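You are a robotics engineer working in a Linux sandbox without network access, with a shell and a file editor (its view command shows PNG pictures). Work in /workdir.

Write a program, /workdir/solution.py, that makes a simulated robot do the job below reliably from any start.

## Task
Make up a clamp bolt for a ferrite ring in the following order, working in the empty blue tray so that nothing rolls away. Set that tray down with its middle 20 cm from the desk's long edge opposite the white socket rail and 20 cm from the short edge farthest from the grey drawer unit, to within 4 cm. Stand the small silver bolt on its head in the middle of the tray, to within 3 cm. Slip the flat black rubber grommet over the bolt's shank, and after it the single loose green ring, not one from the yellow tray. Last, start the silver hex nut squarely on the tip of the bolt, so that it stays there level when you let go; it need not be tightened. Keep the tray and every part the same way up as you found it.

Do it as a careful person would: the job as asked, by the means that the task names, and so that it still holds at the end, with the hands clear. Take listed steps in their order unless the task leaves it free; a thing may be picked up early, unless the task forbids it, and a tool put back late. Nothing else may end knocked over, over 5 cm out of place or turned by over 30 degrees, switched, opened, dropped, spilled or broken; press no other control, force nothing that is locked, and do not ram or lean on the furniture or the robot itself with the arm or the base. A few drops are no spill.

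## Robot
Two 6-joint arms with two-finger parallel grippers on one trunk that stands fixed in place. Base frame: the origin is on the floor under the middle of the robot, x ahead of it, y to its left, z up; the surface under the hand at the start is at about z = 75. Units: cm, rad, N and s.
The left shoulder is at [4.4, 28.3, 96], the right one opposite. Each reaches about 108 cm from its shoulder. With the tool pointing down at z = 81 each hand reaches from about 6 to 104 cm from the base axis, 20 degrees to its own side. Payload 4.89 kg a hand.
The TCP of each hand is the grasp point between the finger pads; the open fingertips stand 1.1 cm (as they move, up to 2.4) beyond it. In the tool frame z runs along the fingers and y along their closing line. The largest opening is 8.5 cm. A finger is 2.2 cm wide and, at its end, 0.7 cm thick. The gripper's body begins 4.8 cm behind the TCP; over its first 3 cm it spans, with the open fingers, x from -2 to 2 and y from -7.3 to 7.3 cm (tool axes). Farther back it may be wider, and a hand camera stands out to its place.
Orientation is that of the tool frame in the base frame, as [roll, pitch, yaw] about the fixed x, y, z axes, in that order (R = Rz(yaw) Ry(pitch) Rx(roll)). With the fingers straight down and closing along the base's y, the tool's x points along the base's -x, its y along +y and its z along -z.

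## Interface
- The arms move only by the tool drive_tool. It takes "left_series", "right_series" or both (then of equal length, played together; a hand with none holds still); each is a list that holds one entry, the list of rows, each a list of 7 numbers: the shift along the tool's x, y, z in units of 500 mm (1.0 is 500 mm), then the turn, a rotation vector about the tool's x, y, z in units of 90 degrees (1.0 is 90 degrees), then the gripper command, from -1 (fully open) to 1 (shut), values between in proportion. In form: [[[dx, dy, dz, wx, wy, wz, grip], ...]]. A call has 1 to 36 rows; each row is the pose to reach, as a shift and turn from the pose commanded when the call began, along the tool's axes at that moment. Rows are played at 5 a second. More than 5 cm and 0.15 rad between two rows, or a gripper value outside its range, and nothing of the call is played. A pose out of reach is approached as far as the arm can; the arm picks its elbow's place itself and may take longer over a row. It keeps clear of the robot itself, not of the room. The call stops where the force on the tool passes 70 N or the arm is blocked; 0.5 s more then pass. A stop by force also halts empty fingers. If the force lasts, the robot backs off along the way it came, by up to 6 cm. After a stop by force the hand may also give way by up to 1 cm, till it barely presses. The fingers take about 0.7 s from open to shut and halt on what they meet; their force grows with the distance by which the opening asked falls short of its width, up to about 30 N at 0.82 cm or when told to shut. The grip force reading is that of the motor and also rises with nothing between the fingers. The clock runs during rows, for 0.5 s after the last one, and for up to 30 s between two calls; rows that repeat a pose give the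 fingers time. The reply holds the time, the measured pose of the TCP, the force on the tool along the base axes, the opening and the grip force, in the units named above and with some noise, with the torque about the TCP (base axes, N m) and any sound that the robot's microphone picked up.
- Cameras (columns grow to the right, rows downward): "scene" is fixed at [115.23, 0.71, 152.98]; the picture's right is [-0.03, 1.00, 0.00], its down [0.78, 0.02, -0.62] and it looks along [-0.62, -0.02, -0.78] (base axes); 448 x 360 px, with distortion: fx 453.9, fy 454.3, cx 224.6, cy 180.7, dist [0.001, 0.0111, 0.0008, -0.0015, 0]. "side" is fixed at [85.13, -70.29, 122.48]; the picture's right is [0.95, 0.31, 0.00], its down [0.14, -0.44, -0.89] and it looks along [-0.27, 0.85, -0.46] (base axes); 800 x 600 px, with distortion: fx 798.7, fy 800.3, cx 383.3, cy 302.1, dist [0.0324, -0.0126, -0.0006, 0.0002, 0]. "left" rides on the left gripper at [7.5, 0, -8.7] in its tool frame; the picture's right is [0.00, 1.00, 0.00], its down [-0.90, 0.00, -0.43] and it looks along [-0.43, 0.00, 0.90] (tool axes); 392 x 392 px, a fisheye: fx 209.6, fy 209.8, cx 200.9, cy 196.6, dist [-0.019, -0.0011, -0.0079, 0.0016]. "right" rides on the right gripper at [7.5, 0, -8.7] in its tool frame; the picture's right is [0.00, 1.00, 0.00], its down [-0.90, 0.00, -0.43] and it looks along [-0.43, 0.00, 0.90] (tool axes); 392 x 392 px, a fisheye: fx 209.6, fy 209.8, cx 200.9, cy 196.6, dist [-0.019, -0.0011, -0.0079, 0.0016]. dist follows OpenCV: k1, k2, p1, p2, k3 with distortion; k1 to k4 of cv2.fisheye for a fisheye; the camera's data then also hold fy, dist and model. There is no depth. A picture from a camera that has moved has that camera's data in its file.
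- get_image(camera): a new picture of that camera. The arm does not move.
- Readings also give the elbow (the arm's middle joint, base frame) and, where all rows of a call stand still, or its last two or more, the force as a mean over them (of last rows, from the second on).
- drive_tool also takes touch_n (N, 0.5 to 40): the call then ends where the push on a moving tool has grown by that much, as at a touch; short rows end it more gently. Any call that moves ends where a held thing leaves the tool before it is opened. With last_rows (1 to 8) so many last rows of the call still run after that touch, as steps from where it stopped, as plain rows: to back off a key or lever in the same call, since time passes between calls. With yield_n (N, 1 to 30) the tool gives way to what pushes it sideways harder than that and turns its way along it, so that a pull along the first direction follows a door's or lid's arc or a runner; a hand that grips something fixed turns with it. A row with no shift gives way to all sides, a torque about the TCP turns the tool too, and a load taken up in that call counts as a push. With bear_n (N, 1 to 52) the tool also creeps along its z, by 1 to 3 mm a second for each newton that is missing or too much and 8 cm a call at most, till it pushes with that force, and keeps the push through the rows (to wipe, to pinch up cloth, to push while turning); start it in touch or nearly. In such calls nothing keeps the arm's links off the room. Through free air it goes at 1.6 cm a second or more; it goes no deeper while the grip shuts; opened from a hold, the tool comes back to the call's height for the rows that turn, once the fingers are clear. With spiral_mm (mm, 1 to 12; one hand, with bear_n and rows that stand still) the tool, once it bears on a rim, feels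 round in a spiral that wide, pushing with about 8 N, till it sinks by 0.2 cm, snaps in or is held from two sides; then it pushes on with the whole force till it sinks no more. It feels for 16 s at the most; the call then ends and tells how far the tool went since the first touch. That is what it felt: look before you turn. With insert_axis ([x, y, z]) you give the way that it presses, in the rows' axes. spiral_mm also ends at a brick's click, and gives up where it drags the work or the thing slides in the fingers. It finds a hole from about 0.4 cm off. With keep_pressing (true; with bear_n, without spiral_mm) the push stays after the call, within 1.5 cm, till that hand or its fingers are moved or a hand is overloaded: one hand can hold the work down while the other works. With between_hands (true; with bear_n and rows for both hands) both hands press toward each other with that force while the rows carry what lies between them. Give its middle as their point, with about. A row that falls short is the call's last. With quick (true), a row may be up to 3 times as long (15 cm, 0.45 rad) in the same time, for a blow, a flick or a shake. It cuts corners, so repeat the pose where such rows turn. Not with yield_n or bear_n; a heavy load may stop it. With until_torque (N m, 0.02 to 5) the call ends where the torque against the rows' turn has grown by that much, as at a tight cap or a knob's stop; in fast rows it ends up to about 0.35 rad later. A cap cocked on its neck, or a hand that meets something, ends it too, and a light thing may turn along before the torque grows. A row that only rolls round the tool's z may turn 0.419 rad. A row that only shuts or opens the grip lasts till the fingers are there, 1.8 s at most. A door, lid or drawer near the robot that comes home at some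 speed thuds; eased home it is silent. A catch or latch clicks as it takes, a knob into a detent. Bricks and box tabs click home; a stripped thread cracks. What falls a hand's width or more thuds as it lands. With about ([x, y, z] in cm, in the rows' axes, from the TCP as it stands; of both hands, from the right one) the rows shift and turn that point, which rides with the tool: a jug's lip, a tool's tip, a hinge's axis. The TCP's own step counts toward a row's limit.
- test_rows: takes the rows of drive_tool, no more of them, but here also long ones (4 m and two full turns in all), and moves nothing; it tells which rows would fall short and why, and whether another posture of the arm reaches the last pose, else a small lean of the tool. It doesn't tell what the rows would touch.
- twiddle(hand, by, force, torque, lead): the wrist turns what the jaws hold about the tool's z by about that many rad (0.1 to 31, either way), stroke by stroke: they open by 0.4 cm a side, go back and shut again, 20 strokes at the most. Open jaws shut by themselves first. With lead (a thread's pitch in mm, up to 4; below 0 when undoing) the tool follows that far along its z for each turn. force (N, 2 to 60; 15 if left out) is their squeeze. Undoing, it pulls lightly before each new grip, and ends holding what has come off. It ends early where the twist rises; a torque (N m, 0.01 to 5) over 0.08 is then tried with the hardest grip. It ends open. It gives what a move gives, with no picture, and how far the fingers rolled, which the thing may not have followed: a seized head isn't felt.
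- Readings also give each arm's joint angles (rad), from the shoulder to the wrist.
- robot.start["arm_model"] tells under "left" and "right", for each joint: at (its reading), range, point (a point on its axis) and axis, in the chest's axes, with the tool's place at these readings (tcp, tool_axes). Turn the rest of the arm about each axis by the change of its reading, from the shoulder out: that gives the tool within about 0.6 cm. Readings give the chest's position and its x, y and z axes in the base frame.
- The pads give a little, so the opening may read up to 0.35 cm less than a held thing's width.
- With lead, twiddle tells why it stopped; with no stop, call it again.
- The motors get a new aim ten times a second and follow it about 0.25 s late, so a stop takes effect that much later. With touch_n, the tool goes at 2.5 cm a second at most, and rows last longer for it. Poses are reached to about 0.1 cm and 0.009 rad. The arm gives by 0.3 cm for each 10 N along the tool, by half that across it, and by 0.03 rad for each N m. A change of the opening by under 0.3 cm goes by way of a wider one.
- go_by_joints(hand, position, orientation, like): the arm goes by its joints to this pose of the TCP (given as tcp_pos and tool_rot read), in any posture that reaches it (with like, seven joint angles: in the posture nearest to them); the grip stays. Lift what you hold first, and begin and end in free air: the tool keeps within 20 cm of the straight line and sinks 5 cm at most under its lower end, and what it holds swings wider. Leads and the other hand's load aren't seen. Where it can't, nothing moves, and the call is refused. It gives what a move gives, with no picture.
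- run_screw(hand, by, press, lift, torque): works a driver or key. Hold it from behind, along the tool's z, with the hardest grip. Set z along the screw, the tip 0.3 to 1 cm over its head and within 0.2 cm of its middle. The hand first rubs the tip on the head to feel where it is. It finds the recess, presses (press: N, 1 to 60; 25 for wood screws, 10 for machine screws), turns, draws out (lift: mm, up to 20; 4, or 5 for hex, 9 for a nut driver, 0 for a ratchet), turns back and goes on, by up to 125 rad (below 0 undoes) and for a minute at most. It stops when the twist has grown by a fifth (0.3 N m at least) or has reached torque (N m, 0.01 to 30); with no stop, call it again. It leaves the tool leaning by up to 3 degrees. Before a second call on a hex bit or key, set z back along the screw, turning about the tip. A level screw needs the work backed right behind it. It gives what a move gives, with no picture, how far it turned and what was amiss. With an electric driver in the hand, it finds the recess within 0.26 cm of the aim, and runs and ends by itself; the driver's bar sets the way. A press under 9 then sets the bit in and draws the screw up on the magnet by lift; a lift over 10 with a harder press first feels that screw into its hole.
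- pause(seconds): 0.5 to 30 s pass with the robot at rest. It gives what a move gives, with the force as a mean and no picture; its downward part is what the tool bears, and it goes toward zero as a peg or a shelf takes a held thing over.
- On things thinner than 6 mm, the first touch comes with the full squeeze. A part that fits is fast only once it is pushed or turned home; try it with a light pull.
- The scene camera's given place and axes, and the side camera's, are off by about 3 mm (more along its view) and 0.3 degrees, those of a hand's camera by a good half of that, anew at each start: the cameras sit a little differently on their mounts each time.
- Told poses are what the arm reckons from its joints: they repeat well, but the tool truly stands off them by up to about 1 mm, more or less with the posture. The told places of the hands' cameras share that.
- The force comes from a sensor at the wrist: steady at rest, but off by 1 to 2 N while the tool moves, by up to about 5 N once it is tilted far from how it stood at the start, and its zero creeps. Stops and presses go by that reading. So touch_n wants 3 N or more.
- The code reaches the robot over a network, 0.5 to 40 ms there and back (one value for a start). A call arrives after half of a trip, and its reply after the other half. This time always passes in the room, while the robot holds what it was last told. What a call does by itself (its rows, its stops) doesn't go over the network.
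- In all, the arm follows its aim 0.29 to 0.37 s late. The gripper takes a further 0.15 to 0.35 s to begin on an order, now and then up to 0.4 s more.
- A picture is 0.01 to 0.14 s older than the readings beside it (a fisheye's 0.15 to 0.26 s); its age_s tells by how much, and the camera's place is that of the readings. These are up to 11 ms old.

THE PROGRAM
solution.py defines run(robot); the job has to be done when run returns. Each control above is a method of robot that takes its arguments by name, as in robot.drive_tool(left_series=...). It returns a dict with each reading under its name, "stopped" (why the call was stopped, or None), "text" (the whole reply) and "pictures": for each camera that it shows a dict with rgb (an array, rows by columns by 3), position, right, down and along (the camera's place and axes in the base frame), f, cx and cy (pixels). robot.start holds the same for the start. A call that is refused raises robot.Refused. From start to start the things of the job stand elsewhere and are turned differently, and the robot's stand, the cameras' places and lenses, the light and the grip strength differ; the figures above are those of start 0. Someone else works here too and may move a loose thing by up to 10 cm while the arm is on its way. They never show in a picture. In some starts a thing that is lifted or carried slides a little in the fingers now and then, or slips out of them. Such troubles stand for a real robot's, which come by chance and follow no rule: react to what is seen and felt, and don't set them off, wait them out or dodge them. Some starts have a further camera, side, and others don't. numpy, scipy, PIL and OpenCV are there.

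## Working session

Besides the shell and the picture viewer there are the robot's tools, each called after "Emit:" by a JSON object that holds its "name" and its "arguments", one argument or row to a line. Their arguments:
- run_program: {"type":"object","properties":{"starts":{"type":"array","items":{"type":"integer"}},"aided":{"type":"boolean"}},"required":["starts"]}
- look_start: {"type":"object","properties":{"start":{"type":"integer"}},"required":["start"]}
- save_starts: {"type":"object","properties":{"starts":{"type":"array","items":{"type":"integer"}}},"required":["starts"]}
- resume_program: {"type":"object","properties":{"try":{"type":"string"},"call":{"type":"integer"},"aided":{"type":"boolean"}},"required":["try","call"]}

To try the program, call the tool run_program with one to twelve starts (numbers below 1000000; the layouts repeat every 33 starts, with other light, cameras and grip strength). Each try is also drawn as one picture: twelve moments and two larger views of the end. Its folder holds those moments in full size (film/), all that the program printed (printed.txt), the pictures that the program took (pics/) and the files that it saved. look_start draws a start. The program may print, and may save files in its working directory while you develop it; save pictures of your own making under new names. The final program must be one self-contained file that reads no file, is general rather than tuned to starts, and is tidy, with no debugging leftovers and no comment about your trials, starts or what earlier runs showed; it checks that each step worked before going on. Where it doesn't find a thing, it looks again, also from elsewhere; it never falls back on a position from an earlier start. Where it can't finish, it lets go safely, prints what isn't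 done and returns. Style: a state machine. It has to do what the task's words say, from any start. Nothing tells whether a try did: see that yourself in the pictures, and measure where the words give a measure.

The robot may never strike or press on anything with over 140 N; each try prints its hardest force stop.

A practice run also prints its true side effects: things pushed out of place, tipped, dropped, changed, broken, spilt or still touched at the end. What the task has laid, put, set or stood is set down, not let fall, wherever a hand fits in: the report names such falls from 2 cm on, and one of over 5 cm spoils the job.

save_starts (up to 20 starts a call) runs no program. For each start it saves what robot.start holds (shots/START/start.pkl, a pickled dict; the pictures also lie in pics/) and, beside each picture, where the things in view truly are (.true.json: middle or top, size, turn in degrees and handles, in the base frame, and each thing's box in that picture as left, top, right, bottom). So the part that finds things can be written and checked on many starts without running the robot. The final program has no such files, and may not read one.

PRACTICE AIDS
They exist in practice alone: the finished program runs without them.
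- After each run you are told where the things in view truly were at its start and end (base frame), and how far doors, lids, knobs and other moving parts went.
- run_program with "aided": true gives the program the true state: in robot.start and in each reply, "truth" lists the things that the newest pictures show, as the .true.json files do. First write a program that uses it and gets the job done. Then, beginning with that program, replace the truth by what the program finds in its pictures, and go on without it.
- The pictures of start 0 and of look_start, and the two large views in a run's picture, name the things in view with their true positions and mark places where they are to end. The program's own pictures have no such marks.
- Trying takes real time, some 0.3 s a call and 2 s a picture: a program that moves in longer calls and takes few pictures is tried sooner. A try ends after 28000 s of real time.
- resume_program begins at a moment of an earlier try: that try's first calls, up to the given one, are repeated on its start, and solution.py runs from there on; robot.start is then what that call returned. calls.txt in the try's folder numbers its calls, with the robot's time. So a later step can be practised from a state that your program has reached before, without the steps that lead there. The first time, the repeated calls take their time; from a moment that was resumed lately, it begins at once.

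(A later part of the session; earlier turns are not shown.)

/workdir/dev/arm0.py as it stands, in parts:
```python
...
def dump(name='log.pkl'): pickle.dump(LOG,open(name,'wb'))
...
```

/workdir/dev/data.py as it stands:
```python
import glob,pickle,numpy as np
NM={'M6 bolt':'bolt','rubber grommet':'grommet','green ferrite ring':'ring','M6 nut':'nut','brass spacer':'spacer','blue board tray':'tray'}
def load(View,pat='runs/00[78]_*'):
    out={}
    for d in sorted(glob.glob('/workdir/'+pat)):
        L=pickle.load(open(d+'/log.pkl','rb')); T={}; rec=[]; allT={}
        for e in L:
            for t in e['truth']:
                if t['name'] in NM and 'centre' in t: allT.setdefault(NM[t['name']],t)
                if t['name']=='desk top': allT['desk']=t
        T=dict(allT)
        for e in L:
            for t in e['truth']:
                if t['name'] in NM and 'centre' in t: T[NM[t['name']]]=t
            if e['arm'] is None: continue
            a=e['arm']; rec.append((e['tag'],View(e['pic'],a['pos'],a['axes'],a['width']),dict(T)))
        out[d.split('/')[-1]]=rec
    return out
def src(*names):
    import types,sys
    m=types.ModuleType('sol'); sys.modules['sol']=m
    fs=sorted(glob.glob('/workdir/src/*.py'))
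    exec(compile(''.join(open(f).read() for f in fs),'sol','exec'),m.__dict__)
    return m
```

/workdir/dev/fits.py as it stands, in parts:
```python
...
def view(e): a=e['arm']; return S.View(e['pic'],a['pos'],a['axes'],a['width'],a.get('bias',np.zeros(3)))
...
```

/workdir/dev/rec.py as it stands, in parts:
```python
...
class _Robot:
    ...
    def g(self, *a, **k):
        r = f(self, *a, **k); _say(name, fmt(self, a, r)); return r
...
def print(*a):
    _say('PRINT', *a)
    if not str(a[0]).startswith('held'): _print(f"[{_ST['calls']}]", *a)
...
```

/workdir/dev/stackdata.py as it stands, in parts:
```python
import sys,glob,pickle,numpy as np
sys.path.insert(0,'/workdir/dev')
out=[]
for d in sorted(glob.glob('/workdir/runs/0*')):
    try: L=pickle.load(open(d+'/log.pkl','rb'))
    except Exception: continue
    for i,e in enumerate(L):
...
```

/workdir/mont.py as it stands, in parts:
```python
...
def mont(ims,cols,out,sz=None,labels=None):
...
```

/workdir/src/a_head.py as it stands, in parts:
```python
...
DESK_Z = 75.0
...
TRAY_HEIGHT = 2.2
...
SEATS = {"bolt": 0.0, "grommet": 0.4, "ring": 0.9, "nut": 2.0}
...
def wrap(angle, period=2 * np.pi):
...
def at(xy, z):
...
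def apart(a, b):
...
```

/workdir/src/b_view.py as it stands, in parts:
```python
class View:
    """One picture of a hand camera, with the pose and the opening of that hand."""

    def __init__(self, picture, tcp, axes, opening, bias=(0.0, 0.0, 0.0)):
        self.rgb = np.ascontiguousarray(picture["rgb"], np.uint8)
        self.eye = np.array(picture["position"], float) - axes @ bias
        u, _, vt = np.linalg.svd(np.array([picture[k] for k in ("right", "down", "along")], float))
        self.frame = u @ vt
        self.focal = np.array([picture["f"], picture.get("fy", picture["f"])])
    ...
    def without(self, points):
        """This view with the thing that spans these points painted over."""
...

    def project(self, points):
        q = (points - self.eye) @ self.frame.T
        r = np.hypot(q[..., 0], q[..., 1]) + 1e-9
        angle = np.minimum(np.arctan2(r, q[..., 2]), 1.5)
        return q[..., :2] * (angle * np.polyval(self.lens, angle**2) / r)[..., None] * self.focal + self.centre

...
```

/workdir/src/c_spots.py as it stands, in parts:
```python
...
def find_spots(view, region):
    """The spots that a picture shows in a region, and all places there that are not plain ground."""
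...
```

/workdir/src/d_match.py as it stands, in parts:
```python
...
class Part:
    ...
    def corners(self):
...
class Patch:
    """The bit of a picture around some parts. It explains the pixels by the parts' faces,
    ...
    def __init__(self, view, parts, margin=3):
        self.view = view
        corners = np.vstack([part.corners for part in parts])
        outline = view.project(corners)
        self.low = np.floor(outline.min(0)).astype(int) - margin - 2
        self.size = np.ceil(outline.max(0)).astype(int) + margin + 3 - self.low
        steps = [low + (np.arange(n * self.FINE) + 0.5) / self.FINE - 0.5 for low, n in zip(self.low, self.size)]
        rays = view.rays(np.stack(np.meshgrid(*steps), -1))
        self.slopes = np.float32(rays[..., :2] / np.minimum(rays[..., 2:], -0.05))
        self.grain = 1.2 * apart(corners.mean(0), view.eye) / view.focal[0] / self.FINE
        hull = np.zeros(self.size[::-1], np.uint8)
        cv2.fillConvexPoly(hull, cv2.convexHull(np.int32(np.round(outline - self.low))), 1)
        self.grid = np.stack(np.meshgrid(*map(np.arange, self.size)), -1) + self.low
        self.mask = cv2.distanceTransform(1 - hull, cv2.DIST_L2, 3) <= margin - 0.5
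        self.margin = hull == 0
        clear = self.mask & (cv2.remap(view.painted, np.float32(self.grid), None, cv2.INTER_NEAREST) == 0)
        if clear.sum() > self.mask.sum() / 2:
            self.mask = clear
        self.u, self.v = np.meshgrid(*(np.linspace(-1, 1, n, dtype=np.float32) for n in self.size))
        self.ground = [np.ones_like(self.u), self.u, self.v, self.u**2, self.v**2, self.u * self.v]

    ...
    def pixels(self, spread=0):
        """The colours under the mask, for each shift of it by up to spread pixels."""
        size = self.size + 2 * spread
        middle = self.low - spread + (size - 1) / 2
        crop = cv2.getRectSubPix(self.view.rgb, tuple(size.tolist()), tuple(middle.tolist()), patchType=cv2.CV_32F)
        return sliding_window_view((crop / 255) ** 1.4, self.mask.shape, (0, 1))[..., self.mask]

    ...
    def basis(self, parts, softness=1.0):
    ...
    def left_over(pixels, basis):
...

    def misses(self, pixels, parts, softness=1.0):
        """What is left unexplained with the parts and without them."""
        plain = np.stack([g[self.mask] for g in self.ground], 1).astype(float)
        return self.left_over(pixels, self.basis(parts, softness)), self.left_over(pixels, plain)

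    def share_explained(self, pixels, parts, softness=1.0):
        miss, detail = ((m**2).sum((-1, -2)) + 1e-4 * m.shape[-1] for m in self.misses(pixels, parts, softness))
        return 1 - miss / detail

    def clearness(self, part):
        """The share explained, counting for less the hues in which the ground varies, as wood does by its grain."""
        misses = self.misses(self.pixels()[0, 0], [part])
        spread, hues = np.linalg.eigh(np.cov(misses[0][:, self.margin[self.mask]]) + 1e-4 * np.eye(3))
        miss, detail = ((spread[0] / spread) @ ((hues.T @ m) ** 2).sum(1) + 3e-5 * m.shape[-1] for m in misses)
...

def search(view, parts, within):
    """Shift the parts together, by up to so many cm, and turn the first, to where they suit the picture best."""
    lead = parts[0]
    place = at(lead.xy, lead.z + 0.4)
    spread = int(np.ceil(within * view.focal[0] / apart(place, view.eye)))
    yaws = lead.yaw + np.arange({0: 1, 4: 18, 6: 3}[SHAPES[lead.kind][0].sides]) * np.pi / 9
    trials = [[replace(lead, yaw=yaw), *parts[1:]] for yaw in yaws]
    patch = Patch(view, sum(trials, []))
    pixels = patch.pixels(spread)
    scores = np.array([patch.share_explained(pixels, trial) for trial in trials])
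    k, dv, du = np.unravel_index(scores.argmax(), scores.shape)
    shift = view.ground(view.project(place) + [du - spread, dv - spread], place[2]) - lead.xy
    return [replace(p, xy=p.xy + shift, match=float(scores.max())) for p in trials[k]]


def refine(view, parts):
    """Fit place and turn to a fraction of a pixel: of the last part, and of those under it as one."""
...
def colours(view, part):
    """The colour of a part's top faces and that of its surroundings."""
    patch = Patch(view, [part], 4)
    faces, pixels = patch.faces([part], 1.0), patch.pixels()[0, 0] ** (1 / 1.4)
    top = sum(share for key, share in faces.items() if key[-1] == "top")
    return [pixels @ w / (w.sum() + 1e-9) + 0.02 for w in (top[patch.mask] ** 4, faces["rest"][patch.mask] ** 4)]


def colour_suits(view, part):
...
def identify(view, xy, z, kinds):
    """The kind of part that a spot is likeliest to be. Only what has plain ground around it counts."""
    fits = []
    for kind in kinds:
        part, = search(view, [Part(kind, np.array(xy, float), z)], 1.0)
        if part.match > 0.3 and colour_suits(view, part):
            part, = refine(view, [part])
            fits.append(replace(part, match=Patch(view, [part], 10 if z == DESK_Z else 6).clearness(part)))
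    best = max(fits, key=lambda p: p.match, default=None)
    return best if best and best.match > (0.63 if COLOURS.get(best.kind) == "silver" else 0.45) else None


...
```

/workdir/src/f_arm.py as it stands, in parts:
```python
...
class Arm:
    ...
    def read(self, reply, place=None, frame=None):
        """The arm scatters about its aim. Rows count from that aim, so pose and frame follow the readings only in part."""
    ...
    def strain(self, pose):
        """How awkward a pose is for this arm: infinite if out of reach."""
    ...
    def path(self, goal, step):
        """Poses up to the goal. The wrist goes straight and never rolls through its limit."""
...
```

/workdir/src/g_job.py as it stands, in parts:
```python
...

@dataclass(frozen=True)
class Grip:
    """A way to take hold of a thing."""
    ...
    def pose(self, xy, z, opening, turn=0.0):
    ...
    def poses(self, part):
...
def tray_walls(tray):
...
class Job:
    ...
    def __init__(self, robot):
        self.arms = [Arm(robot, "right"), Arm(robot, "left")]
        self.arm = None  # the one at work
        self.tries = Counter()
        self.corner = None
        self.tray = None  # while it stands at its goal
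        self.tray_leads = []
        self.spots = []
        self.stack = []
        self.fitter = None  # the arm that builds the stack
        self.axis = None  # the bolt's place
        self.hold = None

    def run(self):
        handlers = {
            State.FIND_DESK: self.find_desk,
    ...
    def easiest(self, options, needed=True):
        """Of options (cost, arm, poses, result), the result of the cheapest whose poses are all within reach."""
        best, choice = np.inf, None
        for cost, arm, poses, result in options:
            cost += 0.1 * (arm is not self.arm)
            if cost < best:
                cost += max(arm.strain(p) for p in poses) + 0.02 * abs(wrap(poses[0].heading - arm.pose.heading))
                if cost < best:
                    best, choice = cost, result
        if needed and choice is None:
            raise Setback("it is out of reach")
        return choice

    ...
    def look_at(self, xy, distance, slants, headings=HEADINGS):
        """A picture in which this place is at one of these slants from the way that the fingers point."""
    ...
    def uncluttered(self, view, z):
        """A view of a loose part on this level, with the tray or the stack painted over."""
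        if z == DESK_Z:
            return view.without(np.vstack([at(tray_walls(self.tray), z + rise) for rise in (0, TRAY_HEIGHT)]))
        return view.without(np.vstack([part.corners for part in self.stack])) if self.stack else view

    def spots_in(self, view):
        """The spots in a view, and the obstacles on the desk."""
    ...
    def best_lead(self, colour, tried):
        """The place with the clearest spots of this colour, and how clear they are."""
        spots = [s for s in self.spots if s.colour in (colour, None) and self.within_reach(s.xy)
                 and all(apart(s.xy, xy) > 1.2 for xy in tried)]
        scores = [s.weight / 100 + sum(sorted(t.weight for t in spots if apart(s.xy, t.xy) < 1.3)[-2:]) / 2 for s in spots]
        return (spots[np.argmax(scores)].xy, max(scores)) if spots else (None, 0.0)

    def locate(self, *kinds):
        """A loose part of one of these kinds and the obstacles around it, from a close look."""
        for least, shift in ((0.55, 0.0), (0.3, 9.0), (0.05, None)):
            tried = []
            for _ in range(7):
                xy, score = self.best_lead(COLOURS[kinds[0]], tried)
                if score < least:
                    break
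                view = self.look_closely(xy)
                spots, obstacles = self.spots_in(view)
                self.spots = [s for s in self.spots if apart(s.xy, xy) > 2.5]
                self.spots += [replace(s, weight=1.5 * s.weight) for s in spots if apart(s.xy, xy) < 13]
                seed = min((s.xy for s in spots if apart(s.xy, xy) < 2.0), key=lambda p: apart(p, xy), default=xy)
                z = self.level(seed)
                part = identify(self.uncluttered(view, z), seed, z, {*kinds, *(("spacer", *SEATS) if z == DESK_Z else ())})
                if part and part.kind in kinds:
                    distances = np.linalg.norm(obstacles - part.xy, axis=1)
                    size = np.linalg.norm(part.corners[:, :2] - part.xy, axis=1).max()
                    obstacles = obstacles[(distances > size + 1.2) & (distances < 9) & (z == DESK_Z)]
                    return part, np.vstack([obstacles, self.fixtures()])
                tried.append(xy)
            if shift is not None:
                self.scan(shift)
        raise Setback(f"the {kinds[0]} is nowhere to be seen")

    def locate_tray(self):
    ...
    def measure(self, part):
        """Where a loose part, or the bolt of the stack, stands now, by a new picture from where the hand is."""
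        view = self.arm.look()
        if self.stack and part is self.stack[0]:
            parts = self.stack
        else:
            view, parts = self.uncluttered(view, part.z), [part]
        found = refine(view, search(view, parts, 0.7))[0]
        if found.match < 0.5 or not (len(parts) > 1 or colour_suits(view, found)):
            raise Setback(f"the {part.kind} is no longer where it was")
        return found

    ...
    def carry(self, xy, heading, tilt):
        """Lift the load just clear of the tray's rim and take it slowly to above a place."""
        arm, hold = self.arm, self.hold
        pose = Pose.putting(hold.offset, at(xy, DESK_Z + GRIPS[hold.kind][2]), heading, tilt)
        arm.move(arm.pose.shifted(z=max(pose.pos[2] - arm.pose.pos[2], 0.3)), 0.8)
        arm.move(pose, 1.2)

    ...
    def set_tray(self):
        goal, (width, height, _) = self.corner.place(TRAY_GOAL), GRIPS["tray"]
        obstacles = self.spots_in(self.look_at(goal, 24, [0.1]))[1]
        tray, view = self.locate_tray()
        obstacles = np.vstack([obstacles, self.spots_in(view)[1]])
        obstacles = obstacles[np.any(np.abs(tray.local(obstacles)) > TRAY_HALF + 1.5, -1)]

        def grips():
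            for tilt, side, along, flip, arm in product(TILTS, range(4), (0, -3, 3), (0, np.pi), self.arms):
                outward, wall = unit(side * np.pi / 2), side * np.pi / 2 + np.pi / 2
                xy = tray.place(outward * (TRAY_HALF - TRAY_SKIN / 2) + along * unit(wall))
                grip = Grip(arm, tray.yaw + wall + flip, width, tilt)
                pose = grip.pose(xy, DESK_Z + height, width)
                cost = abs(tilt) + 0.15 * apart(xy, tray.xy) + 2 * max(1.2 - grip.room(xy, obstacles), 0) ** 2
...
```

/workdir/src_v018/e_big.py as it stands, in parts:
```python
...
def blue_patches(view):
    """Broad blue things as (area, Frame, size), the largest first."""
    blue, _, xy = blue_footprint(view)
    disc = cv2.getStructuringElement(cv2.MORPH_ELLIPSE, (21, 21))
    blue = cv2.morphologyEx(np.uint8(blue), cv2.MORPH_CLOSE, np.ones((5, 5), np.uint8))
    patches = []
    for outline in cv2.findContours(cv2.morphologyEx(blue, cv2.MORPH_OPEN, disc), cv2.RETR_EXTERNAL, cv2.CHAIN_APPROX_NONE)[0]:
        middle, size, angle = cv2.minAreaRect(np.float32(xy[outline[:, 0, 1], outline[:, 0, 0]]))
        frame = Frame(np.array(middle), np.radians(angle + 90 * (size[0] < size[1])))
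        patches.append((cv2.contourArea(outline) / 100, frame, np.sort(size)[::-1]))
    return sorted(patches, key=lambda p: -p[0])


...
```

```bash
cd /workdir; cp -r src /tmp/src_025; python - <<'E'
s=open('src/b_view.py').read()
s=s.replace('''    def project(self, points):''','''    def palette(self, point):
        """Weights for colours that discount the hues in which the ground around a point varies, as wood does."""
        crop = cv2.getRectSubPix(self.rgb, (71, 71), tuple(self.project(point).tolist()))
        usual = grain = (light(crop) - light(cv2.medianBlur(crop, 51))).reshape(-1, 3)
        for _ in range(4):
            spread, hues = np.linalg.eigh(np.cov(usual.T) + 2e-5 * np.eye(3))
            usual = grain[((grain @ hues) ** 2 / spread).sum(1) < 9]
        return np.float32(hues * np.sqrt((spread[0] + EPS) / (spread + EPS))).T

    def project(self, points):''')
s=s.replace('''class View:''','''EPS = 2e-4


def light(rgb):
    return (np.float32(rgb) / 255) ** 1.4


class View:''')
open('src/b_view.py','w').write(s)
s=open('src/d_match.py').read()
s=s.replace("""        self.margin = hull == 0
""","""        self.palette = view.palette(corners.mean(0))
""")
s=s.replace("""        return sliding_window_view((crop / 255) ** 1.4, self.mask.shape, (0, 1))[..., self.mask]""","""        return sliding_window_view(light(crop) @ self.palette.T, self.mask.shape, (0, 1))[..., self.mask]""")
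a=s.index("    def misses("); b=s.index("def search(")
s=s[:a]+'''    def share_explained(self, pixels, parts, softness=1.0):
        plain = np.stack([g[self.mask] for g in self.ground], 1).astype(float)
        noise = 3e-5 * (self.palette**2).sum() * self.mask.sum()
        miss, detail = ((self.left_over(pixels, b) ** 2).sum((-1, -2)) + noise for b in (self.basis(parts, softness), plain))
        return 1 - miss / detail


'''+s[b:]
s=s.replace("""    faces, pixels = patch.faces([part], 1.0), patch.pixels()[0, 0] ** (1 / 1.4)
""","""    patch.palette = np.eye(3)
    faces, pixels = patch.faces([part], 1.0), patch.pixels()[0, 0] ** (1 / 1.4)
""")
s=s.replace("""            fits.append(replace(part, match=Patch(view, [part], 10 if z == DESK_Z else 6).clearness(part)))
""","""            wide = Patch(view, [part], 10 if z == DESK_Z else 6)
            fits.append(replace(part, match=float(wide.share_explained(wide.pixels()[0, 0], [part]))))
""")
open('src/d_match.py','w').write(s)
E
cat > dev/ident2.py <<'E'
import sys,pickle,numpy as np
sys.path.insert(0,'/workdir/dev'); import data
S=data.src(); items=pickle.load(open('/workdir/dev/ident.pkl','rb')); rows=[]
for n,(pic,tcp,axes,op,xy,lab,src) in list(enumerate(items))[int(sys.argv[1])::2]:
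    v=S.View(pic,tcp,axes,op); r={}
    px=v.rgb[tuple(v.project(S.at(xy+[1.5,0],75)).astype(int)[::-1])]
    z=75.2 if px[2]>1.3*px[0] else 75.
    for k in S.SHAPES:
        S.EPS=2e-4
        p=S.search(v,[S.Part(k,np.array(xy),z)],1.0)[0]
        if p.match<.25: continue
        ok=S.colour_suits(v,p); m0=p.match
        if not ok and k!=lab: continue
        p=S.refine(v,[p])[0]; r[k]=dict(p=vars(p),ok=ok,m0=m0,m=p.match,col=S.colours(v,p))
        for e in (1,2,4):
            S.EPS=e*1e-4; P=S.Patch(v,[p],10 if z==75 else 6); r[k][e]=float(P.share_explained(P.pixels()[0,0],[p]))
    rows.append((lab,src,z,r,n))
pickle.dump(rows,open(f'/workdir/dev/ident2_{sys.argv[1]}.pkl','wb'))
E
cat > dev/ident3.py <<'E'
import pickle,numpy as np,collections
R=sum((pickle.load(open(f'/workdir/dev/ident2_{i}.pkl','rb')) for i in (0,1)),[])
for e in (1,2,4):
  for fallen in (0,1):
    print('eps',e,'fallen',fallen)
    B=[]
    for lab,src,z,r,n in R:
        c={k:v[e] for k,v in r.items() if v['ok'] and v['m0']>.3 and (fallen or k!='fallen bolt')}
        k=max(c,key=c.get) if c else None; B.append((lab,k,c.get(k,0),n))
    for k in ('bolt','grommet','ring','nut','fallen bolt')[4*fallen:4+fallen]:
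        pos=sorted(round(s,2) for l,b,s,n in B if l==k==b); miss=[(b,round(s,2),n) for l,b,s,n in B if l==k!=b]; neg=sorted(((round(s,2),l,n) for l,b,s,n in B if l!=k==b),reverse=True)
        print(' ',k,len(pos),'lowest',pos[:5],'miss',miss[:6],'false',neg[:6])
E
export OMP_NUM_THREADS=1; time (python dev/ident2.py 0 & python dev/ident2.py 1; wait); python dev/ident3.py
```

```text
eps 1 fallen 0
  bolt 43 lowest [0.78, 0.81, 0.82, 0.83, 0.84] miss [(None, 0, 590), ('spacer', 0.64, 583)] false [(0.68, 'nut', 582), (0.66, 'none', 559), (0.62, 'none', 420), (0.6, 'none', 236), (0.59, 'none', 520), (0.54, 'none', 307)]
  grommet 51 lowest [0.56, 0.57, 0.58, 0.59, 0.61] miss [] false [(0.92, 'none', 57), (0.33, 'none', 458), (0.29, 'none', 429), (0.28, 'none', 401), (0.24, 'none', 258), (0.22, 'none', 215)]
  ring 29 lowest [0.81, 0.82, 0.83, 0.84, 0.84] miss [] false []
  nut 42 lowest [0.66, 0.71, 0.74, 0.74, 0.74] miss [('bolt', 0.68, 582)] false [(0.68, 'none', 154), (0.67, 'none', 151), (0.58, 'none', 437), (0.58, 'none', 102), (0.51, 'none', 447), (0.49, 'none', 414)]
eps 1 fallen 1
  fallen bolt 0 lowest [] miss [] false [(0.84, 'none', 355), (0.83, 'bolt', 583), (0.8, 'none', 102), (0.77, 'none', 375), (0.74, 'none', 372), (0.73, 'none', 549)]
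eps 2 fallen 0
  bolt 43 lowest [0.79, 0.82, 0.84, 0.84, 0.84] miss [(None, 0, 590), ('spacer', 0.64, 583)] false [(0.69, 'nut', 582), (0.66, 'none', 559), (0.64, 'none', 420), (0.59, 'none', 236), (0.54, 'none', 307), (0.52, 'none', 240)]
  grommet 51 lowest [0.56, 0.57, 0.58, 0.62, 0.64] miss [] false [(0.93, 'none', 57), (0.33, 'none', 458), (0.28, 'none', 429), (0.28, 'none', 401), (0.25, 'none', 258), (0.22, 'none', 317)]
  ring 29 lowest [0.79, 0.81, 0.82, 0.83, 0.83] miss [] false []
  nut 42 lowest [0.67, 0.73, 0.75, 0.76, 0.76] miss [('bolt', 0.69, 582)] false [(0.68, 'none', 154), (0.68, 'none', 151), (0.59, 'none', 520), (0.59, 'none', 437), (0.58, 'none', 102), (0.54, 'none', 447)]
eps 2 fallen 1
  fallen bolt 0 lowest [] miss [] false [(0.81, 'bolt', 583), (0.8, 'none', 355), (0.8, 'none', 102), (0.73, 'none', 307), (0.73, 'none', 188), (0.72, 'none', 559)]
eps 4 fallen 0
  bolt 43 lowest [0.8, 0.83, 0.83, 0.84, 0.85] miss [(None, 0, 590), ('spacer', 0.63, 583)] false [(0.7, 'nut', 582), (0.67, 'none', 420), (0.64, 'none', 559), (0.58, 'none', 236), (0.53, 'none', 307), (0.53, 'none', 292)]
  grommet 51 lowest [0.56, 0.57, 0.57, 0.65, 0.66] miss [] false [(0.94, 'none', 57), (0.33, 'none', 458), (0.28, 'none', 429), (0.27, 'none', 401), (0.27, 'none', 258), (0.23, 'none', 317)]
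  ring 29 lowest [0.78, 0.78, 0.8, 0.8, 0.82] miss [] false []
  nut 42 lowest [0.67, 0.75, 0.77, 0.77, 0.77] miss [('bolt', 0.7, 582)] false [(0.69, 'none', 154), (0.69, 'none', 151), (0.61, 'none', 437), (0.6, 'none', 520), (0.58, 'none', 102), (0.56, 'none', 447)]
eps 4 fallen 1
  fallen bolt 0 lowest [] miss [] false [(0.8, 'none', 102), (0.78, 'bolt', 583), (0.75, 'none', 355), (0.74, 'none', 188), (0.72, 'none', 520), (0.72, 'none', 307)]
real	6m0.431s
user	11m41.580s
sys	0m2.974s
```

```bash
cd /workdir; cat > /tmp/a.py <<'E'
import sys; sys.path.insert(0,'/workdir/dev')
from fits import *
items=pickle.load(open('/workdir/dev/ident.pkl','rb'))
ims=[];lab=[]
for n in (590,583,582,559,420,236,57,154,151,437,520,102,355,188,307,375,372,549):
    pic,tcp,axes,op,xy,l,src=items[n]
    e=dict(pic=pic,arm=dict(pos=tcp,axes=axes,width=op))
    ims.append(crop(e,[S.Part('nut',np.array(xy))],40,3,False)); lab.append(f'{n} {l} {src} {np.round(xy)}')
mont(ims,6,'/tmp/v.png',labels=lab)
E
python /tmp/a.py
```

```text
(no output)
```

View /tmp/v.png

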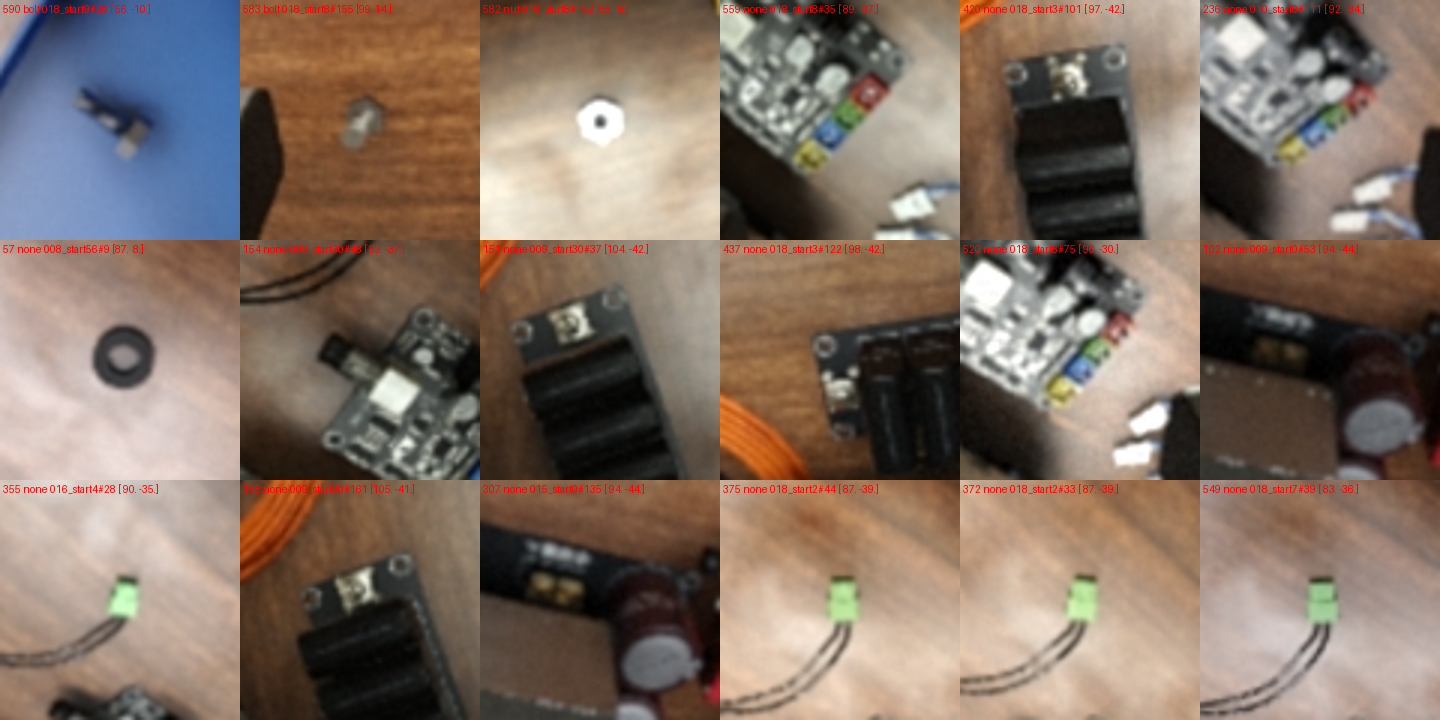

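```bash
cd /workdir; cat > /tmp/a.py <<'E'
import sys; sys.path.insert(0,'/workdir/dev')
from fits import *
items=pickle.load(open('/workdir/dev/ident.pkl','rb'))
R=sum((pickle.load(open(f'/workdir/dev/ident2_{i}.pkl','rb')) for i in (0,1)),[])
W={}
for lab,src,z,r,n in R:
    if n in (582,583,590):
        print(n,{k:(v['ok'],round(v['m0'],2),round(v[2],2),[c.round(2).tolist() for c in v['col']]) for k,v in r.items()})
    c={k:v[2] for k,v in r.items() if v['ok'] and v['m0']>.3 and k!='spacer'}
    if lab in ('none','spacer') and max(c.values(),default=0)<.5: continue
    pic,tcp,axes,op,xy,l,src=items[n]
    sp,_=S.find_spots(S.View(pic,tcp,axes,op),lambda xy:np.ones(xy.shape[:-1],bool))
    s=min(sp,key=lambda s:S.apart(s.xy,xy)); k=max(c,key=c.get) if c else None
    W.setdefault(lab,[]).append((round(s.weight,2),n,k,round(c.get(k,0),2),s.colour))
for k,v in W.items(): print(k,len(v),sorted(v,reverse=k in('none','spacer'))[:22 if k=='none' else 6])
for k in ('bolt','nut','spacer'):
    a=np.array([[(t[1]-t[2])/(t[1]+t[2]),t.max()/t.min(),t.mean()/q.mean()] for lab,src,z,r,n in R if lab==k and k in r for t,q in [r[k]['col']]])
    print(k,len(a),np.percentile(a,[0,5,50,95,100],0).round(2).T.tolist())
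print([(round(r['spacer'][2],2),{k:round(v[2],2) for k,v in r.items() if k in('nut','bolt')}) for lab,src,z,r,n in R if lab=='spacer' and 'spacer' in r])
E
python /tmp/a.py
```

```text
582 {'bolt': (np.True_, 0.65, 0.69, [[1.0, 0.99, 0.97], [0.84, 0.8, 0.72]]), 'nut': (np.True_, 0.71, 0.67, [[1.01, 1.01, 1.0], [0.82, 0.78, 0.71]]), 'fallen bolt': (True, 0.62, 0.59, [[0.92, 0.91, 0.87], [0.87, 0.83, 0.76]])}
590 {'bolt': (np.False_, 0.73, 0.61, [[0.35, 0.38, 0.47], [0.32, 0.41, 0.58]]), 'fallen bolt': (True, 0.7, 0.59, [[0.36, 0.45, 0.58], [0.33, 0.43, 0.61]])}
583 {'bolt': (np.False_, 0.77, 0.72, [[0.49, 0.4, 0.32], [0.51, 0.35, 0.24]]), 'spacer': (np.True_, 0.72, 0.64, [[0.52, 0.46, 0.38], [0.49, 0.35, 0.25]]), 'fallen bolt': (True, 0.84, 0.81, [[0.51, 0.42, 0.34], [0.49, 0.33, 0.21]])}
none 80 [(1.0, 592, 'fallen bolt', 0.58, 'green'), (1.0, 372, 'fallen bolt', 0.68, 'green'), (1.0, 57, 'grommet', 0.93, 'black'), (0.75, 549, 'fallen bolt', 0.67, 'green'), (0.72, 375, 'fallen bolt', 0.72, 'green'), (0.7, 355, 'fallen bolt', 0.8, 'green'), (0.67, 165, 'fallen bolt', 0.55, 'black'), (0.66, 437, 'fallen bolt', 0.63, 'silver'), (0.66, 151, 'nut', 0.68, 'black'), (0.63, 420, 'bolt', 0.64, 'black'), (0.61, 438, 'fallen bolt', 0.51, 'black'), (0.55, 447, 'fallen bolt', 0.56, 'silver'), (0.54, 188, 'fallen bolt', 0.73, 'silver'), (0.48, 136, 'fallen bolt', 0.51, 'silver'), (0.45, 400, 'fallen bolt', 0.57, 'black'), (0.44, 331, 'fallen bolt', 0.54, 'silver'), (0.44, 124, 'fallen bolt', 0.69, 'black'), (0.43, 292, 'bolt', 0.51, 'black'), (0.42, 297, 'fallen bolt', 0.54, 'silver'), (0.4, 602, 'fallen bolt', 0.51, 'silver'), (0.4, 147, 'fallen bolt', 0.51, 'silver'), (0.39, 115, 'fallen bolt', 0.67, 'silver')]
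ring 29 [(0.09, 23, 'ring', 0.84, 'green'), (0.15, 378, 'ring', 0.83, 'green'), (0.2, 338, 'ring', 0.9, 'green'), (0.24, 327, 'ring', 0.89, 'green'), (0.31, 347, 'ring', 0.94, 'green'), (0.37, 478, 'ring', 0.94, 'green')]
bolt 45 [(0.41, 590, 'fallen bolt', 0.59, 'black'), (0.6, 63, 'bolt', 0.84, 'silver'), (0.67, 332, 'bolt', 0.89, 'silver'), (0.7, 269, 'bolt', 0.89, 'silver'), (0.72, 336, 'bolt', 0.84, 'silver'), (0.72, 583, 'fallen bolt', 0.81, 'silver')]
grommet 51 [(0.27, 67, 'grommet', 0.78, 'black'), (0.43, 544, 'grommet', 0.9, 'black'), (0.46, 371, 'grommet', 0.85, 'black'), (0.53, 326, 'grommet', 0.9, 'black'), (0.57, 546, 'grommet', 0.85, 'black'), (0.65, 351, 'grommet', 0.88, 'black')]
nut 43 [(0.26, 7, 'nut', 0.85, 'silver'), (0.39, 3, 'nut', 0.89, 'silver'), (0.5, 261, 'nut', 0.76, 'silver'), (0.51, 18, 'nut', 0.92, 'silver'), (0.55, 191, 'nut', 0.78, 'silver'), (0.58, 79, 'nut', 0.73, 'silver')]
spacer 4 [(1.0, 296, 'nut', 0.81, 'silver'), (1.0, 194, 'nut', 0.82, 'silver'), (1.0, 85, 'nut', 0.83, 'silver'), (1.0, 15, 'fallen bolt', 0.81, 'black')]
bolt 45 [[-0.1, -0.02, 0.0, 0.05, 0.11], [1.01, 1.01, 1.03, 1.18, 1.5], [0.92, 1.23, 1.56, 1.95, 1.99]]
nut 43 [[-0.01, -0.0, 0.0, 0.01, 0.03], [1.0, 1.0, 1.02, 1.06, 1.07], [1.2, 1.21, 1.49, 2.05, 2.08]]
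spacer 4 [[0.07, 0.07, 0.07, 0.1, 0.11], [1.19, 1.19, 1.21, 1.3, 1.32], [1.34, 1.36, 1.46, 1.51, 1.51]]
[(0.92, {'bolt': 0.78, 'nut': 0.82}), (0.9, {'bolt': 0.77, 'nut': 0.81}), (0.91, {}), (0.91, {'bolt': 0.78, 'nut': 0.83})]
```

```bash
cd /workdir; cat > /tmp/a.py <<'E'
import pickle,numpy as np
R=sum((pickle.load(open(f'/workdir/dev/ident2_{i}.pkl','rb')) for i in (0,1)),[])
P=[];N=[]
for lab,src,z,r,n in R:
    if z>75: continue
    for k,v in r.items():
        t,q=v['col']; f=(round(float(q[0]/q[1]),2),round(float(q[0]/q[2]),2),round(float(q.mean()),2),n,k,round(v[2],2))
        if k==lab: P.append(f)
        elif lab=='none' and v['ok'] and v[2]>.56 and k!='spacer': N.append(f)
print(sorted(P)[:14]); print(sorted(P,key=lambda f:f[2])[:5]); print(); print(sorted(N))
E
python /tmp/a.py
```

```text
[(1.01, 1.07, 0.52, 45, 'ring', 0.83), (1.02, 1.11, 0.47, 366, 'ring', 0.79), (1.03, 1.11, 0.44, 72, 'ring', 0.81), (1.04, 1.05, 0.71, 41, 'grommet', 0.91), (1.04, 1.08, 0.59, 31, 'nut', 0.89), (1.04, 1.14, 0.7, 574, 'nut', 0.86), (1.04, 1.15, 0.46, 23, 'ring', 0.84), (1.04, 1.15, 0.68, 557, 'nut', 0.75), (1.04, 1.16, 0.56, 2, 'ring', 0.84), (1.04, 1.2, 0.37, 353, 'ring', 0.83), (1.05, 1.08, 0.67, 354, 'nut', 0.83), (1.05, 1.15, 0.77, 582, 'nut', 0.67), (1.05, 1.16, 0.62, 579, 'nut', 0.87), (1.05, 1.16, 0.63, 566, 'nut', 0.89)]
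[(1.32, 1.85, 0.27, 40, 'ring', 0.89), (1.38, 1.85, 0.28, 27, 'grommet', 0.65), (1.5, 2.08, 0.3, 468, 'grommet', 0.56), (1.51, 2.14, 0.3, 470, 'grommet', 0.58), (1.45, 2.19, 0.3, 345, 'grommet', 0.66)]

[(0.95, 1.12, 0.49, 559, 'nut', 0.62), (0.97, 1.05, 0.38, 154, 'bolt', 0.65), (0.97, 1.06, 0.36, 154, 'nut', 0.68), (0.98, 1.1, 0.41, 559, 'bolt', 0.66), (1.0, 1.13, 0.63, 520, 'nut', 0.59), (1.0, 1.16, 0.42, 559, 'fallen bolt', 0.72), (1.01, 1.08, 0.24, 420, 'nut', 0.62), (1.01, 1.09, 0.22, 420, 'bolt', 0.64), (1.01, 1.13, 0.32, 154, 'fallen bolt', 0.7), (1.02, 1.07, 0.51, 236, 'fallen bolt', 0.71), (1.02, 1.07, 0.62, 274, 'fallen bolt', 0.65), (1.02, 1.1, 0.63, 520, 'fallen bolt', 0.72), (1.02, 1.14, 0.27, 151, 'fallen bolt', 0.65), (1.03, 1.06, 0.54, 236, 'bolt', 0.59), (1.04, 1.1, 0.66, 520, 'bolt', 0.58), (1.07, 1.21, 0.52, 517, 'fallen bolt', 0.59), (1.07, 1.22, 0.27, 151, 'nut', 0.68), (1.07, 1.22, 0.48, 530, 'fallen bolt', 0.62), (1.08, 1.19, 0.68, 355, 'fallen bolt', 0.8), (1.08, 1.22, 0.11, 400, 'fallen bolt', 0.57), (1.09, 1.21, 0.62, 592, 'fallen bolt', 0.58), (1.1, 1.14, 0.69, 57, 'grommet', 0.93), (1.1, 1.16, 0.25, 242, 'fallen bolt', 0.57), (1.1, 1.28, 0.24, 124, 'fallen bolt', 0.69), (1.1, 1.29, 0.32, 77, 'fallen bolt', 0.6), (1.11, 1.18, 0.59, 549, 'fallen bolt', 0.67), (1.11, 1.33, 0.29, 188, 'nut', 0.57), (1.12, 1.23, 0.4, 115, 'nut', 0.57), (1.12, 1.24, 0.4, 115, 'bolt', 0.62), (1.13, 1.31, 0.68, 372, 'fallen bolt', 0.68), (1.14, 1.34, 0.21, 447, 'fallen bolt', 0.56), (1.15, 1.26, 0.36, 254, 'fallen bolt', 0.64), (1.15, 1.34, 0.19, 437, 'fallen bolt', 0.63), (1.15, 1.37, 0.21, 160, 'fallen bolt', 0.58), (1.15, 1.4, 0.21, 188, 'fallen bolt', 0.73), (1.16, 1.28, 0.33, 303, 'fallen bolt', 0.63), (1.16, 1.37, 0.63, 375, 'fallen bolt', 0.72), (1.17, 1.31, 0.36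, 115, 'fallen bolt', 0.67), (1.17, 1.4, 0.21, 307, 'fallen bolt', 0.73), (1.18, 1.43, 0.26, 437, 'nut', 0.59), (1.19, 1.4, 0.2, 102, 'nut', 0.58), (1.21, 1.49, 0.27, 437, 'bolt', 0.57), (1.23, 1.48, 0.16, 102, 'fallen bolt', 0.8), (1.24, 1.45, 0.5, 217, 'fallen bolt', 0.57), (1.24, 1.56, 0.09, 448, 'fallen bolt', 0.57), (1.26, 1.51, 0.44, 222, 'fallen bolt', 0.56), (1.26, 1.69, 0.18, 155, 'fallen bolt', 0.59), (1.27, 1.52, 0.4, 309, 'fallen bolt', 0.56), (1.3, 1.62, 0.15, 312, 'fallen bolt', 0.57), (1.31, 1.64, 0.18, 247, 'fallen bolt', 0.66), (1.52, 2.4, 0.42, 422, 'fallen bolt', 0.56)]
```

```bash
cd /workdir; python - <<'E'
s=open('src/b_view.py').read()
s=s.replace("EPS = 2e-4\n\n\n","").replace("(spread[0] + EPS) / (spread + EPS)","(spread[0] + 2e-4) / (spread + 2e-4)")
open('src/b_view.py','w').write(s)

s=open('src/e_big.py').read()
s=s.replace('''    patches = []
    for outline in cv2.findContours(cv2.morphologyEx(blue, cv2.MORPH_OPEN, disc), cv2.RETR_EXTERNAL, cv2.CHAIN_APPROX_NONE)[0]:
''','''    blue, patches = cv2.morphologyEx(blue, cv2.MORPH_OPEN, disc), []
    for outline in cv2.findContours(blue, cv2.RETR_EXTERNAL, cv2.CHAIN_APPROX_NONE)[0]:
''')
open('src/e_big.py','w').write(s)

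s=open('src/g_job.py').read()
s=s.replace('''@dataclass(frozen=True)
class Hold:''','''def without_tray(view, tray):
    return view.without(np.vstack([at(tray_walls(tray), DESK_Z + rise) for rise in (0, TRAY_HEIGHT)]))


@dataclass(frozen=True)
class Hold:''')
s=s.replace('''            return view.without(np.vstack([at(tray_walls(self.tray), z + rise) for rise in (0, TRAY_HEIGHT)]))
''','''            return without_tray(view, self.tray)
''')
s=s.replace('''        obstacles = self.spots_in(self.look_at(goal, 24, [0.1]))[1]
        tray, view = self.locate_tray()
        obstacles = np.vstack([obstacles, self.spots_in(view)[1]])
''','''        goal_view = self.look_at(goal, 24, [0.1])
        tray, view = self.locate_tray()
        obstacles = np.vstack([find_spots(without_tray(v, tray), self.on_desk)[1] for v in (goal_view, view)])
''')
s=s.replace('''        self.hold = None

    def run(self):''','''        self.hold = None
        self.misses = []  # poses in which something didn't work

    def run(self):''')
s=s.replace('''        """Of options (cost, arm, poses, result), the result of the cheapest whose poses are all within reach."""
''','''        """Of options (cost, arm, poses, result), the result of the cheapest whose poses are all within reach.
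        What hasn't worked from one side is rather tried from another."""
''')
s=s.replace('''                cost += max(arm.strain(p) for p in poses) + 0.02 * abs(wrap(poses[0].heading - arm.pose.heading))
''','''                heading, xy = poses[0].heading, poses[0].pos[:2]
                cost += max(arm.strain(p) for p in poses) + 0.02 * abs(wrap(heading - arm.pose.heading))
                cost += 0.25 * sum(apart(xy, m.pos[:2]) < 5 and abs(wrap(heading - m.heading)) < 0.6 for m in self.misses)
''')
s=s.replace('''        scores = [s.weight / 100 + sum(sorted(t.weight for t in spots if apart(s.xy, t.xy) < 1.3)[-2:]) / 2 for s in spots]
''','''        scores = [(s.weight / 100 + sum(sorted(t.weight for t in spots if apart(s.xy, t.xy) < 1.3)[-2:]) / 2)
                  * 0.8 ** sum(apart(s.xy, m.pos[:2]) < 1.5 for m in self.misses) for s in spots]
''')
s=s.replace('''                part = identify(self.uncluttered(view, z), seed, z, {*kinds, *(("spacer", *SEATS) if z == DESK_Z else ())})
''','''                rivals = ["spacer", *list(SEATS)[len(self.stack):]] if z == DESK_Z else []
                part = identify(self.uncluttered(view, z), seed, z, {*kinds, *rivals})
''')
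s=s.replace('''                tried.append(xy)
''','''                tried.append(xy)
                self.misses.append(self.arm.pose)
''')
s=s.replace('''        if found.match < 0.5 or not (len(parts) > 1 or colour_suits(view, found)):''','''        if found.match < (0.4 if colour_suits(view, found) else 0.7):''')
s=s.replace('''        arm, hold = self.arm, self.hold
        if hold and not arm.load:''','''        arm, hold = self.arm, self.hold
        self.misses.append(arm.pose)
        if hold and not arm.load:''')
open('src/g_job.py','w').write(s)
E
python dev/stackdata.py | head -1; python dev/stacktest.py 1,2,3,4 > /tmp/st.txt; grep -c OK /tmp/st.txt; grep BAD /tmp/st.txt; grep '^OK  4' /tmp/st.txt | sed 's/b\[.*m0.00//' | cut -c1-150;  python - <<'E'
import re
for n,k in ((1,'b'),(2,'b'),(2,'g'),(3,'r')):
    v=[float(m) for l in open('/tmp/st.txt') if l.startswith(f'OK  {n}') for m in re.findall(k+r'\[[^\]]*\]m([\d.]+)',l)]; print(n,k,len(v),sorted(v)[:5])
E
```

```text
381 Counter({1: 172, 2: 71, 3: 69, 4: 69})
169
BAD 4 024_start0 33 4.1s b[ 0.23 -0.05]m0.00 r[0. 0.]m0.66 par [-0.02 -0.09] true [-0.1  0.3  1.3] T28
BAD 3 025_start6 48 3.6s b[ 0.08 -0.03]m0.00 r[ 0.22 -0.07]m0.67 n[ 0.22 -0.11]m0.21 par [ 0.33 -0.11]
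OK  4 015_start12 31 4.2s  r[-0.2   0.08]m0.85 n[-0.37  0.03]m0.30 par [-0.15 -0.41] true [-0.4  0.1  1.2] T48
OK  4 016_start0 24 4.2s  r[0.06 0.01]m0.72 n[-0.05 -0.02]m0.80 par [-0.01 -0.06] true [-0.1  0.   1.3] T0
OK  4 016_start12 48 4.2s  r[0.09 0.05]m0.74 n[0.27 0.17]m0.76 par [0.04 0.  ] true [0.2 0.1 1.3] T18
OK  4 016_start30 28 3.9s  r[0.12 0.11]m0.84 n[0.1  0.06]m0.93 par [-0.02  0.02] true [0.  0.  1.3] T0
OK  4 016_start4 32 4.1s  r[-0.01  0.2 ]m0.81 n[-0.06  0.12]m0.85 par [0.04 0.01] true [-0.1  0.1  1.3] T0
OK  4 018_start1 45 4.2s  r[0.02 0.07]m0.69 n[0.01 0.02]m0.73 par [-0.03 -0.05] true [0.  0.  1.3] T0
OK  4 018_start2 55 4.2s  r[-0.03 -0.06]m0.76 n[-0.04 -0.09]m0.91 par [0.04 0.03] true [-0.1  0.   1.3] T0
OK  4 018_start5 95 4.4s  r[-0.01 -0.08]m0.82 n[ 0.04 -0.1 ]m0.86 par [-0.05 -0.04] true [0.  0.  1.3] T0
OK  4 018_start7 52 4.3s  r[-0. -0.]m0.74 n[-0.09  0.04]m0.87 par [ 0.01 -0.03] true [-0.1  0.   1.3] T0
OK  4 018_start8 201 4.3s  r[ 0.16 -0.03]m0.83 n[ 0.06 -0.02]m0.92 par [-0.01 -0.08] true [0.  0.  1.3] T0
OK  4 023_start1 57 3.7s  r[0.12 0.11]m0.68 n[0.02 0.07]m0.80 par [-0.12  0.01] true [0.  0.  1.3] T0
OK  4 023_start1 59 3.9s  r[0.08 0.14]m0.67 n[0.05 0.07]m0.66 par [ 0.06 -0.04] true [0.  0.  1.3] T0
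OK  4 024_start0 24 4.1s  r[ 0.01 -0.03]m0.75 n[-0.01  0.08]m0.84 par [-0.08 -0.02] true [0.  0.1 1.3] T0
OK  4 024_start0 42 3.7s  r[ 0.01 -0.05]m0.66 n[0.18 0.12]m0.82 par [-0.02  0.07] true [0.2 0.1 1.3] T15
OK  4 024_start0 51 4.1s  r[ 0.   -0.03]m0.77 n[-0.17  0.26]m0.69 par [ 0.01 -0.04] true [-0.1  0.3  1.3] T12
OK  4 024_start0 60 4.2s  r[-0.02 -0.07]m0.67 n[-0.22 -0.49]m0.72 par [-0.02  0.02] true [-0.2 -0.4  1.3] T10
OK  4 024_start0 69 4.1s  r[-0.04 -0.02]m0.73 n[-0.66  0.08]m0.55 par [ 0.09 -0.01] true [-0.6  0.1  1.2] T9
OK  4 024_start0 78 3.9s  r[0.06 0.  ]m0.73 n[ 0.01 -0.07]m0.85 par [-0.07  0.01] true [0.  0.  1.3] T0
OK  4 024_start4 46 3.7s  r[0.08 0.08]m0.79 n[-0.04 -0.02]m0.86 par [-0.01 -0.01] true [ 0.  -0.1  1.3] T0
OK  4 024_start4 55 3.8s  r[0.11 0.11]m0.83 n[-0.07  0.21]m0.88 par [-0.03  0.  ] true [-0.1  0.1  1.3] T0
OK  4 024_start4 64 3.6s  r[0.1  0.14]m0.81 n[-0.03  0.43]m0.87 par [ 0.03 -0.06] true [0.  0.3 1.3] T14
OK  4 024_start4 73 3.6s  r[0.12 0.08]m0.74 n[ 0.04 -0.19]m0.80 par [ 0.01 -0.  ] true [ 0.1 -0.2  1.3] T12
OK  4 024_start4 82 3.7s  r[0.11 0.05]m0.70 n[ 0.1  -0.37]m0.73 par [-0.01  0.  ] true [ 0.1 -0.4  1.3] T10
OK  4 024_start4 91 3.9s  r[0.04 0.08]m0.76 n[0.24 0.6 ]m0.85 par [-0.01 -0.  ] true [0.3 0.5 1.3] T9
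OK  4 024_start4 100 4.3s  r[0.06 0.1 ]m0.81 n[-0.09  0.1 ]m0.82 par [-0.03  0.04] true [-0.1  0.   1.3] T0
OK  4 025_start3 64 3.7s  r[ 0.   -0.09]m0.76 n[ 0.02 -0.09]m0.83 par [-0.08 -0.05] true [ 0.  -0.1  1.3] T0
OK  4 025_start5 57 3.8s  r[ 0.06 -0.02]m0.81 n[ 0.03 -0.02]m0.79 par [-0.06 -0.01] true [0.  0.1 1.3] T0
OK  4 025_start6 53 3.5s  r[ 0.15 -0.03]m0.72 n[ 0.06 -0.04]m0.70 par [-0.02 -0.02] true [0.  0.  1.3] T0
OK  4 025_start7 63 3.8s  r[-0.02  0.09]m0.72 n[-0.06  0.1 ]m0.81 par [-0.06 -0.02] true [-0.1  0.1  1.3] T0
OK  4 025_start8 52 3.9s  r[0.12 0.05]m0.80 n[0.03 0.03]m0.93 par [-0.08 -0.  ] true [0.  0.  1.3] T0
OK  4 025_start9 63 3.5s  r[ 0.05 -0.03]m0.69 n[ 0.1  -0.03]m0.76 par [-0.18  0.04] true [0.  0.  1.3] T0
OK  4 025_start9 72 3.6s  r[ 0.05 -0.  ]m0.70 n[0.15 0.01]m0.74 par [-0.09  0.02] true [0.  0.  1.3] T0
OK  4 025_start9 81 3.5s  r[0.03 0.03]m0.68 n[0.02 0.02]m0.77 par [-0.11  0.03] true [0.  0.  1.3] T0
1 b 68 [0.71, 0.73, 0.73, 0.74, 0.77]
2 b 35 [0.85, 0.87, 0.9, 0.9, 0.91]
2 g 35 [0.34, 0.36, 0.38, 0.38, 0.39]
3 r 33 [0.76, 0.76, 0.76, 0.76, 0.77]
```

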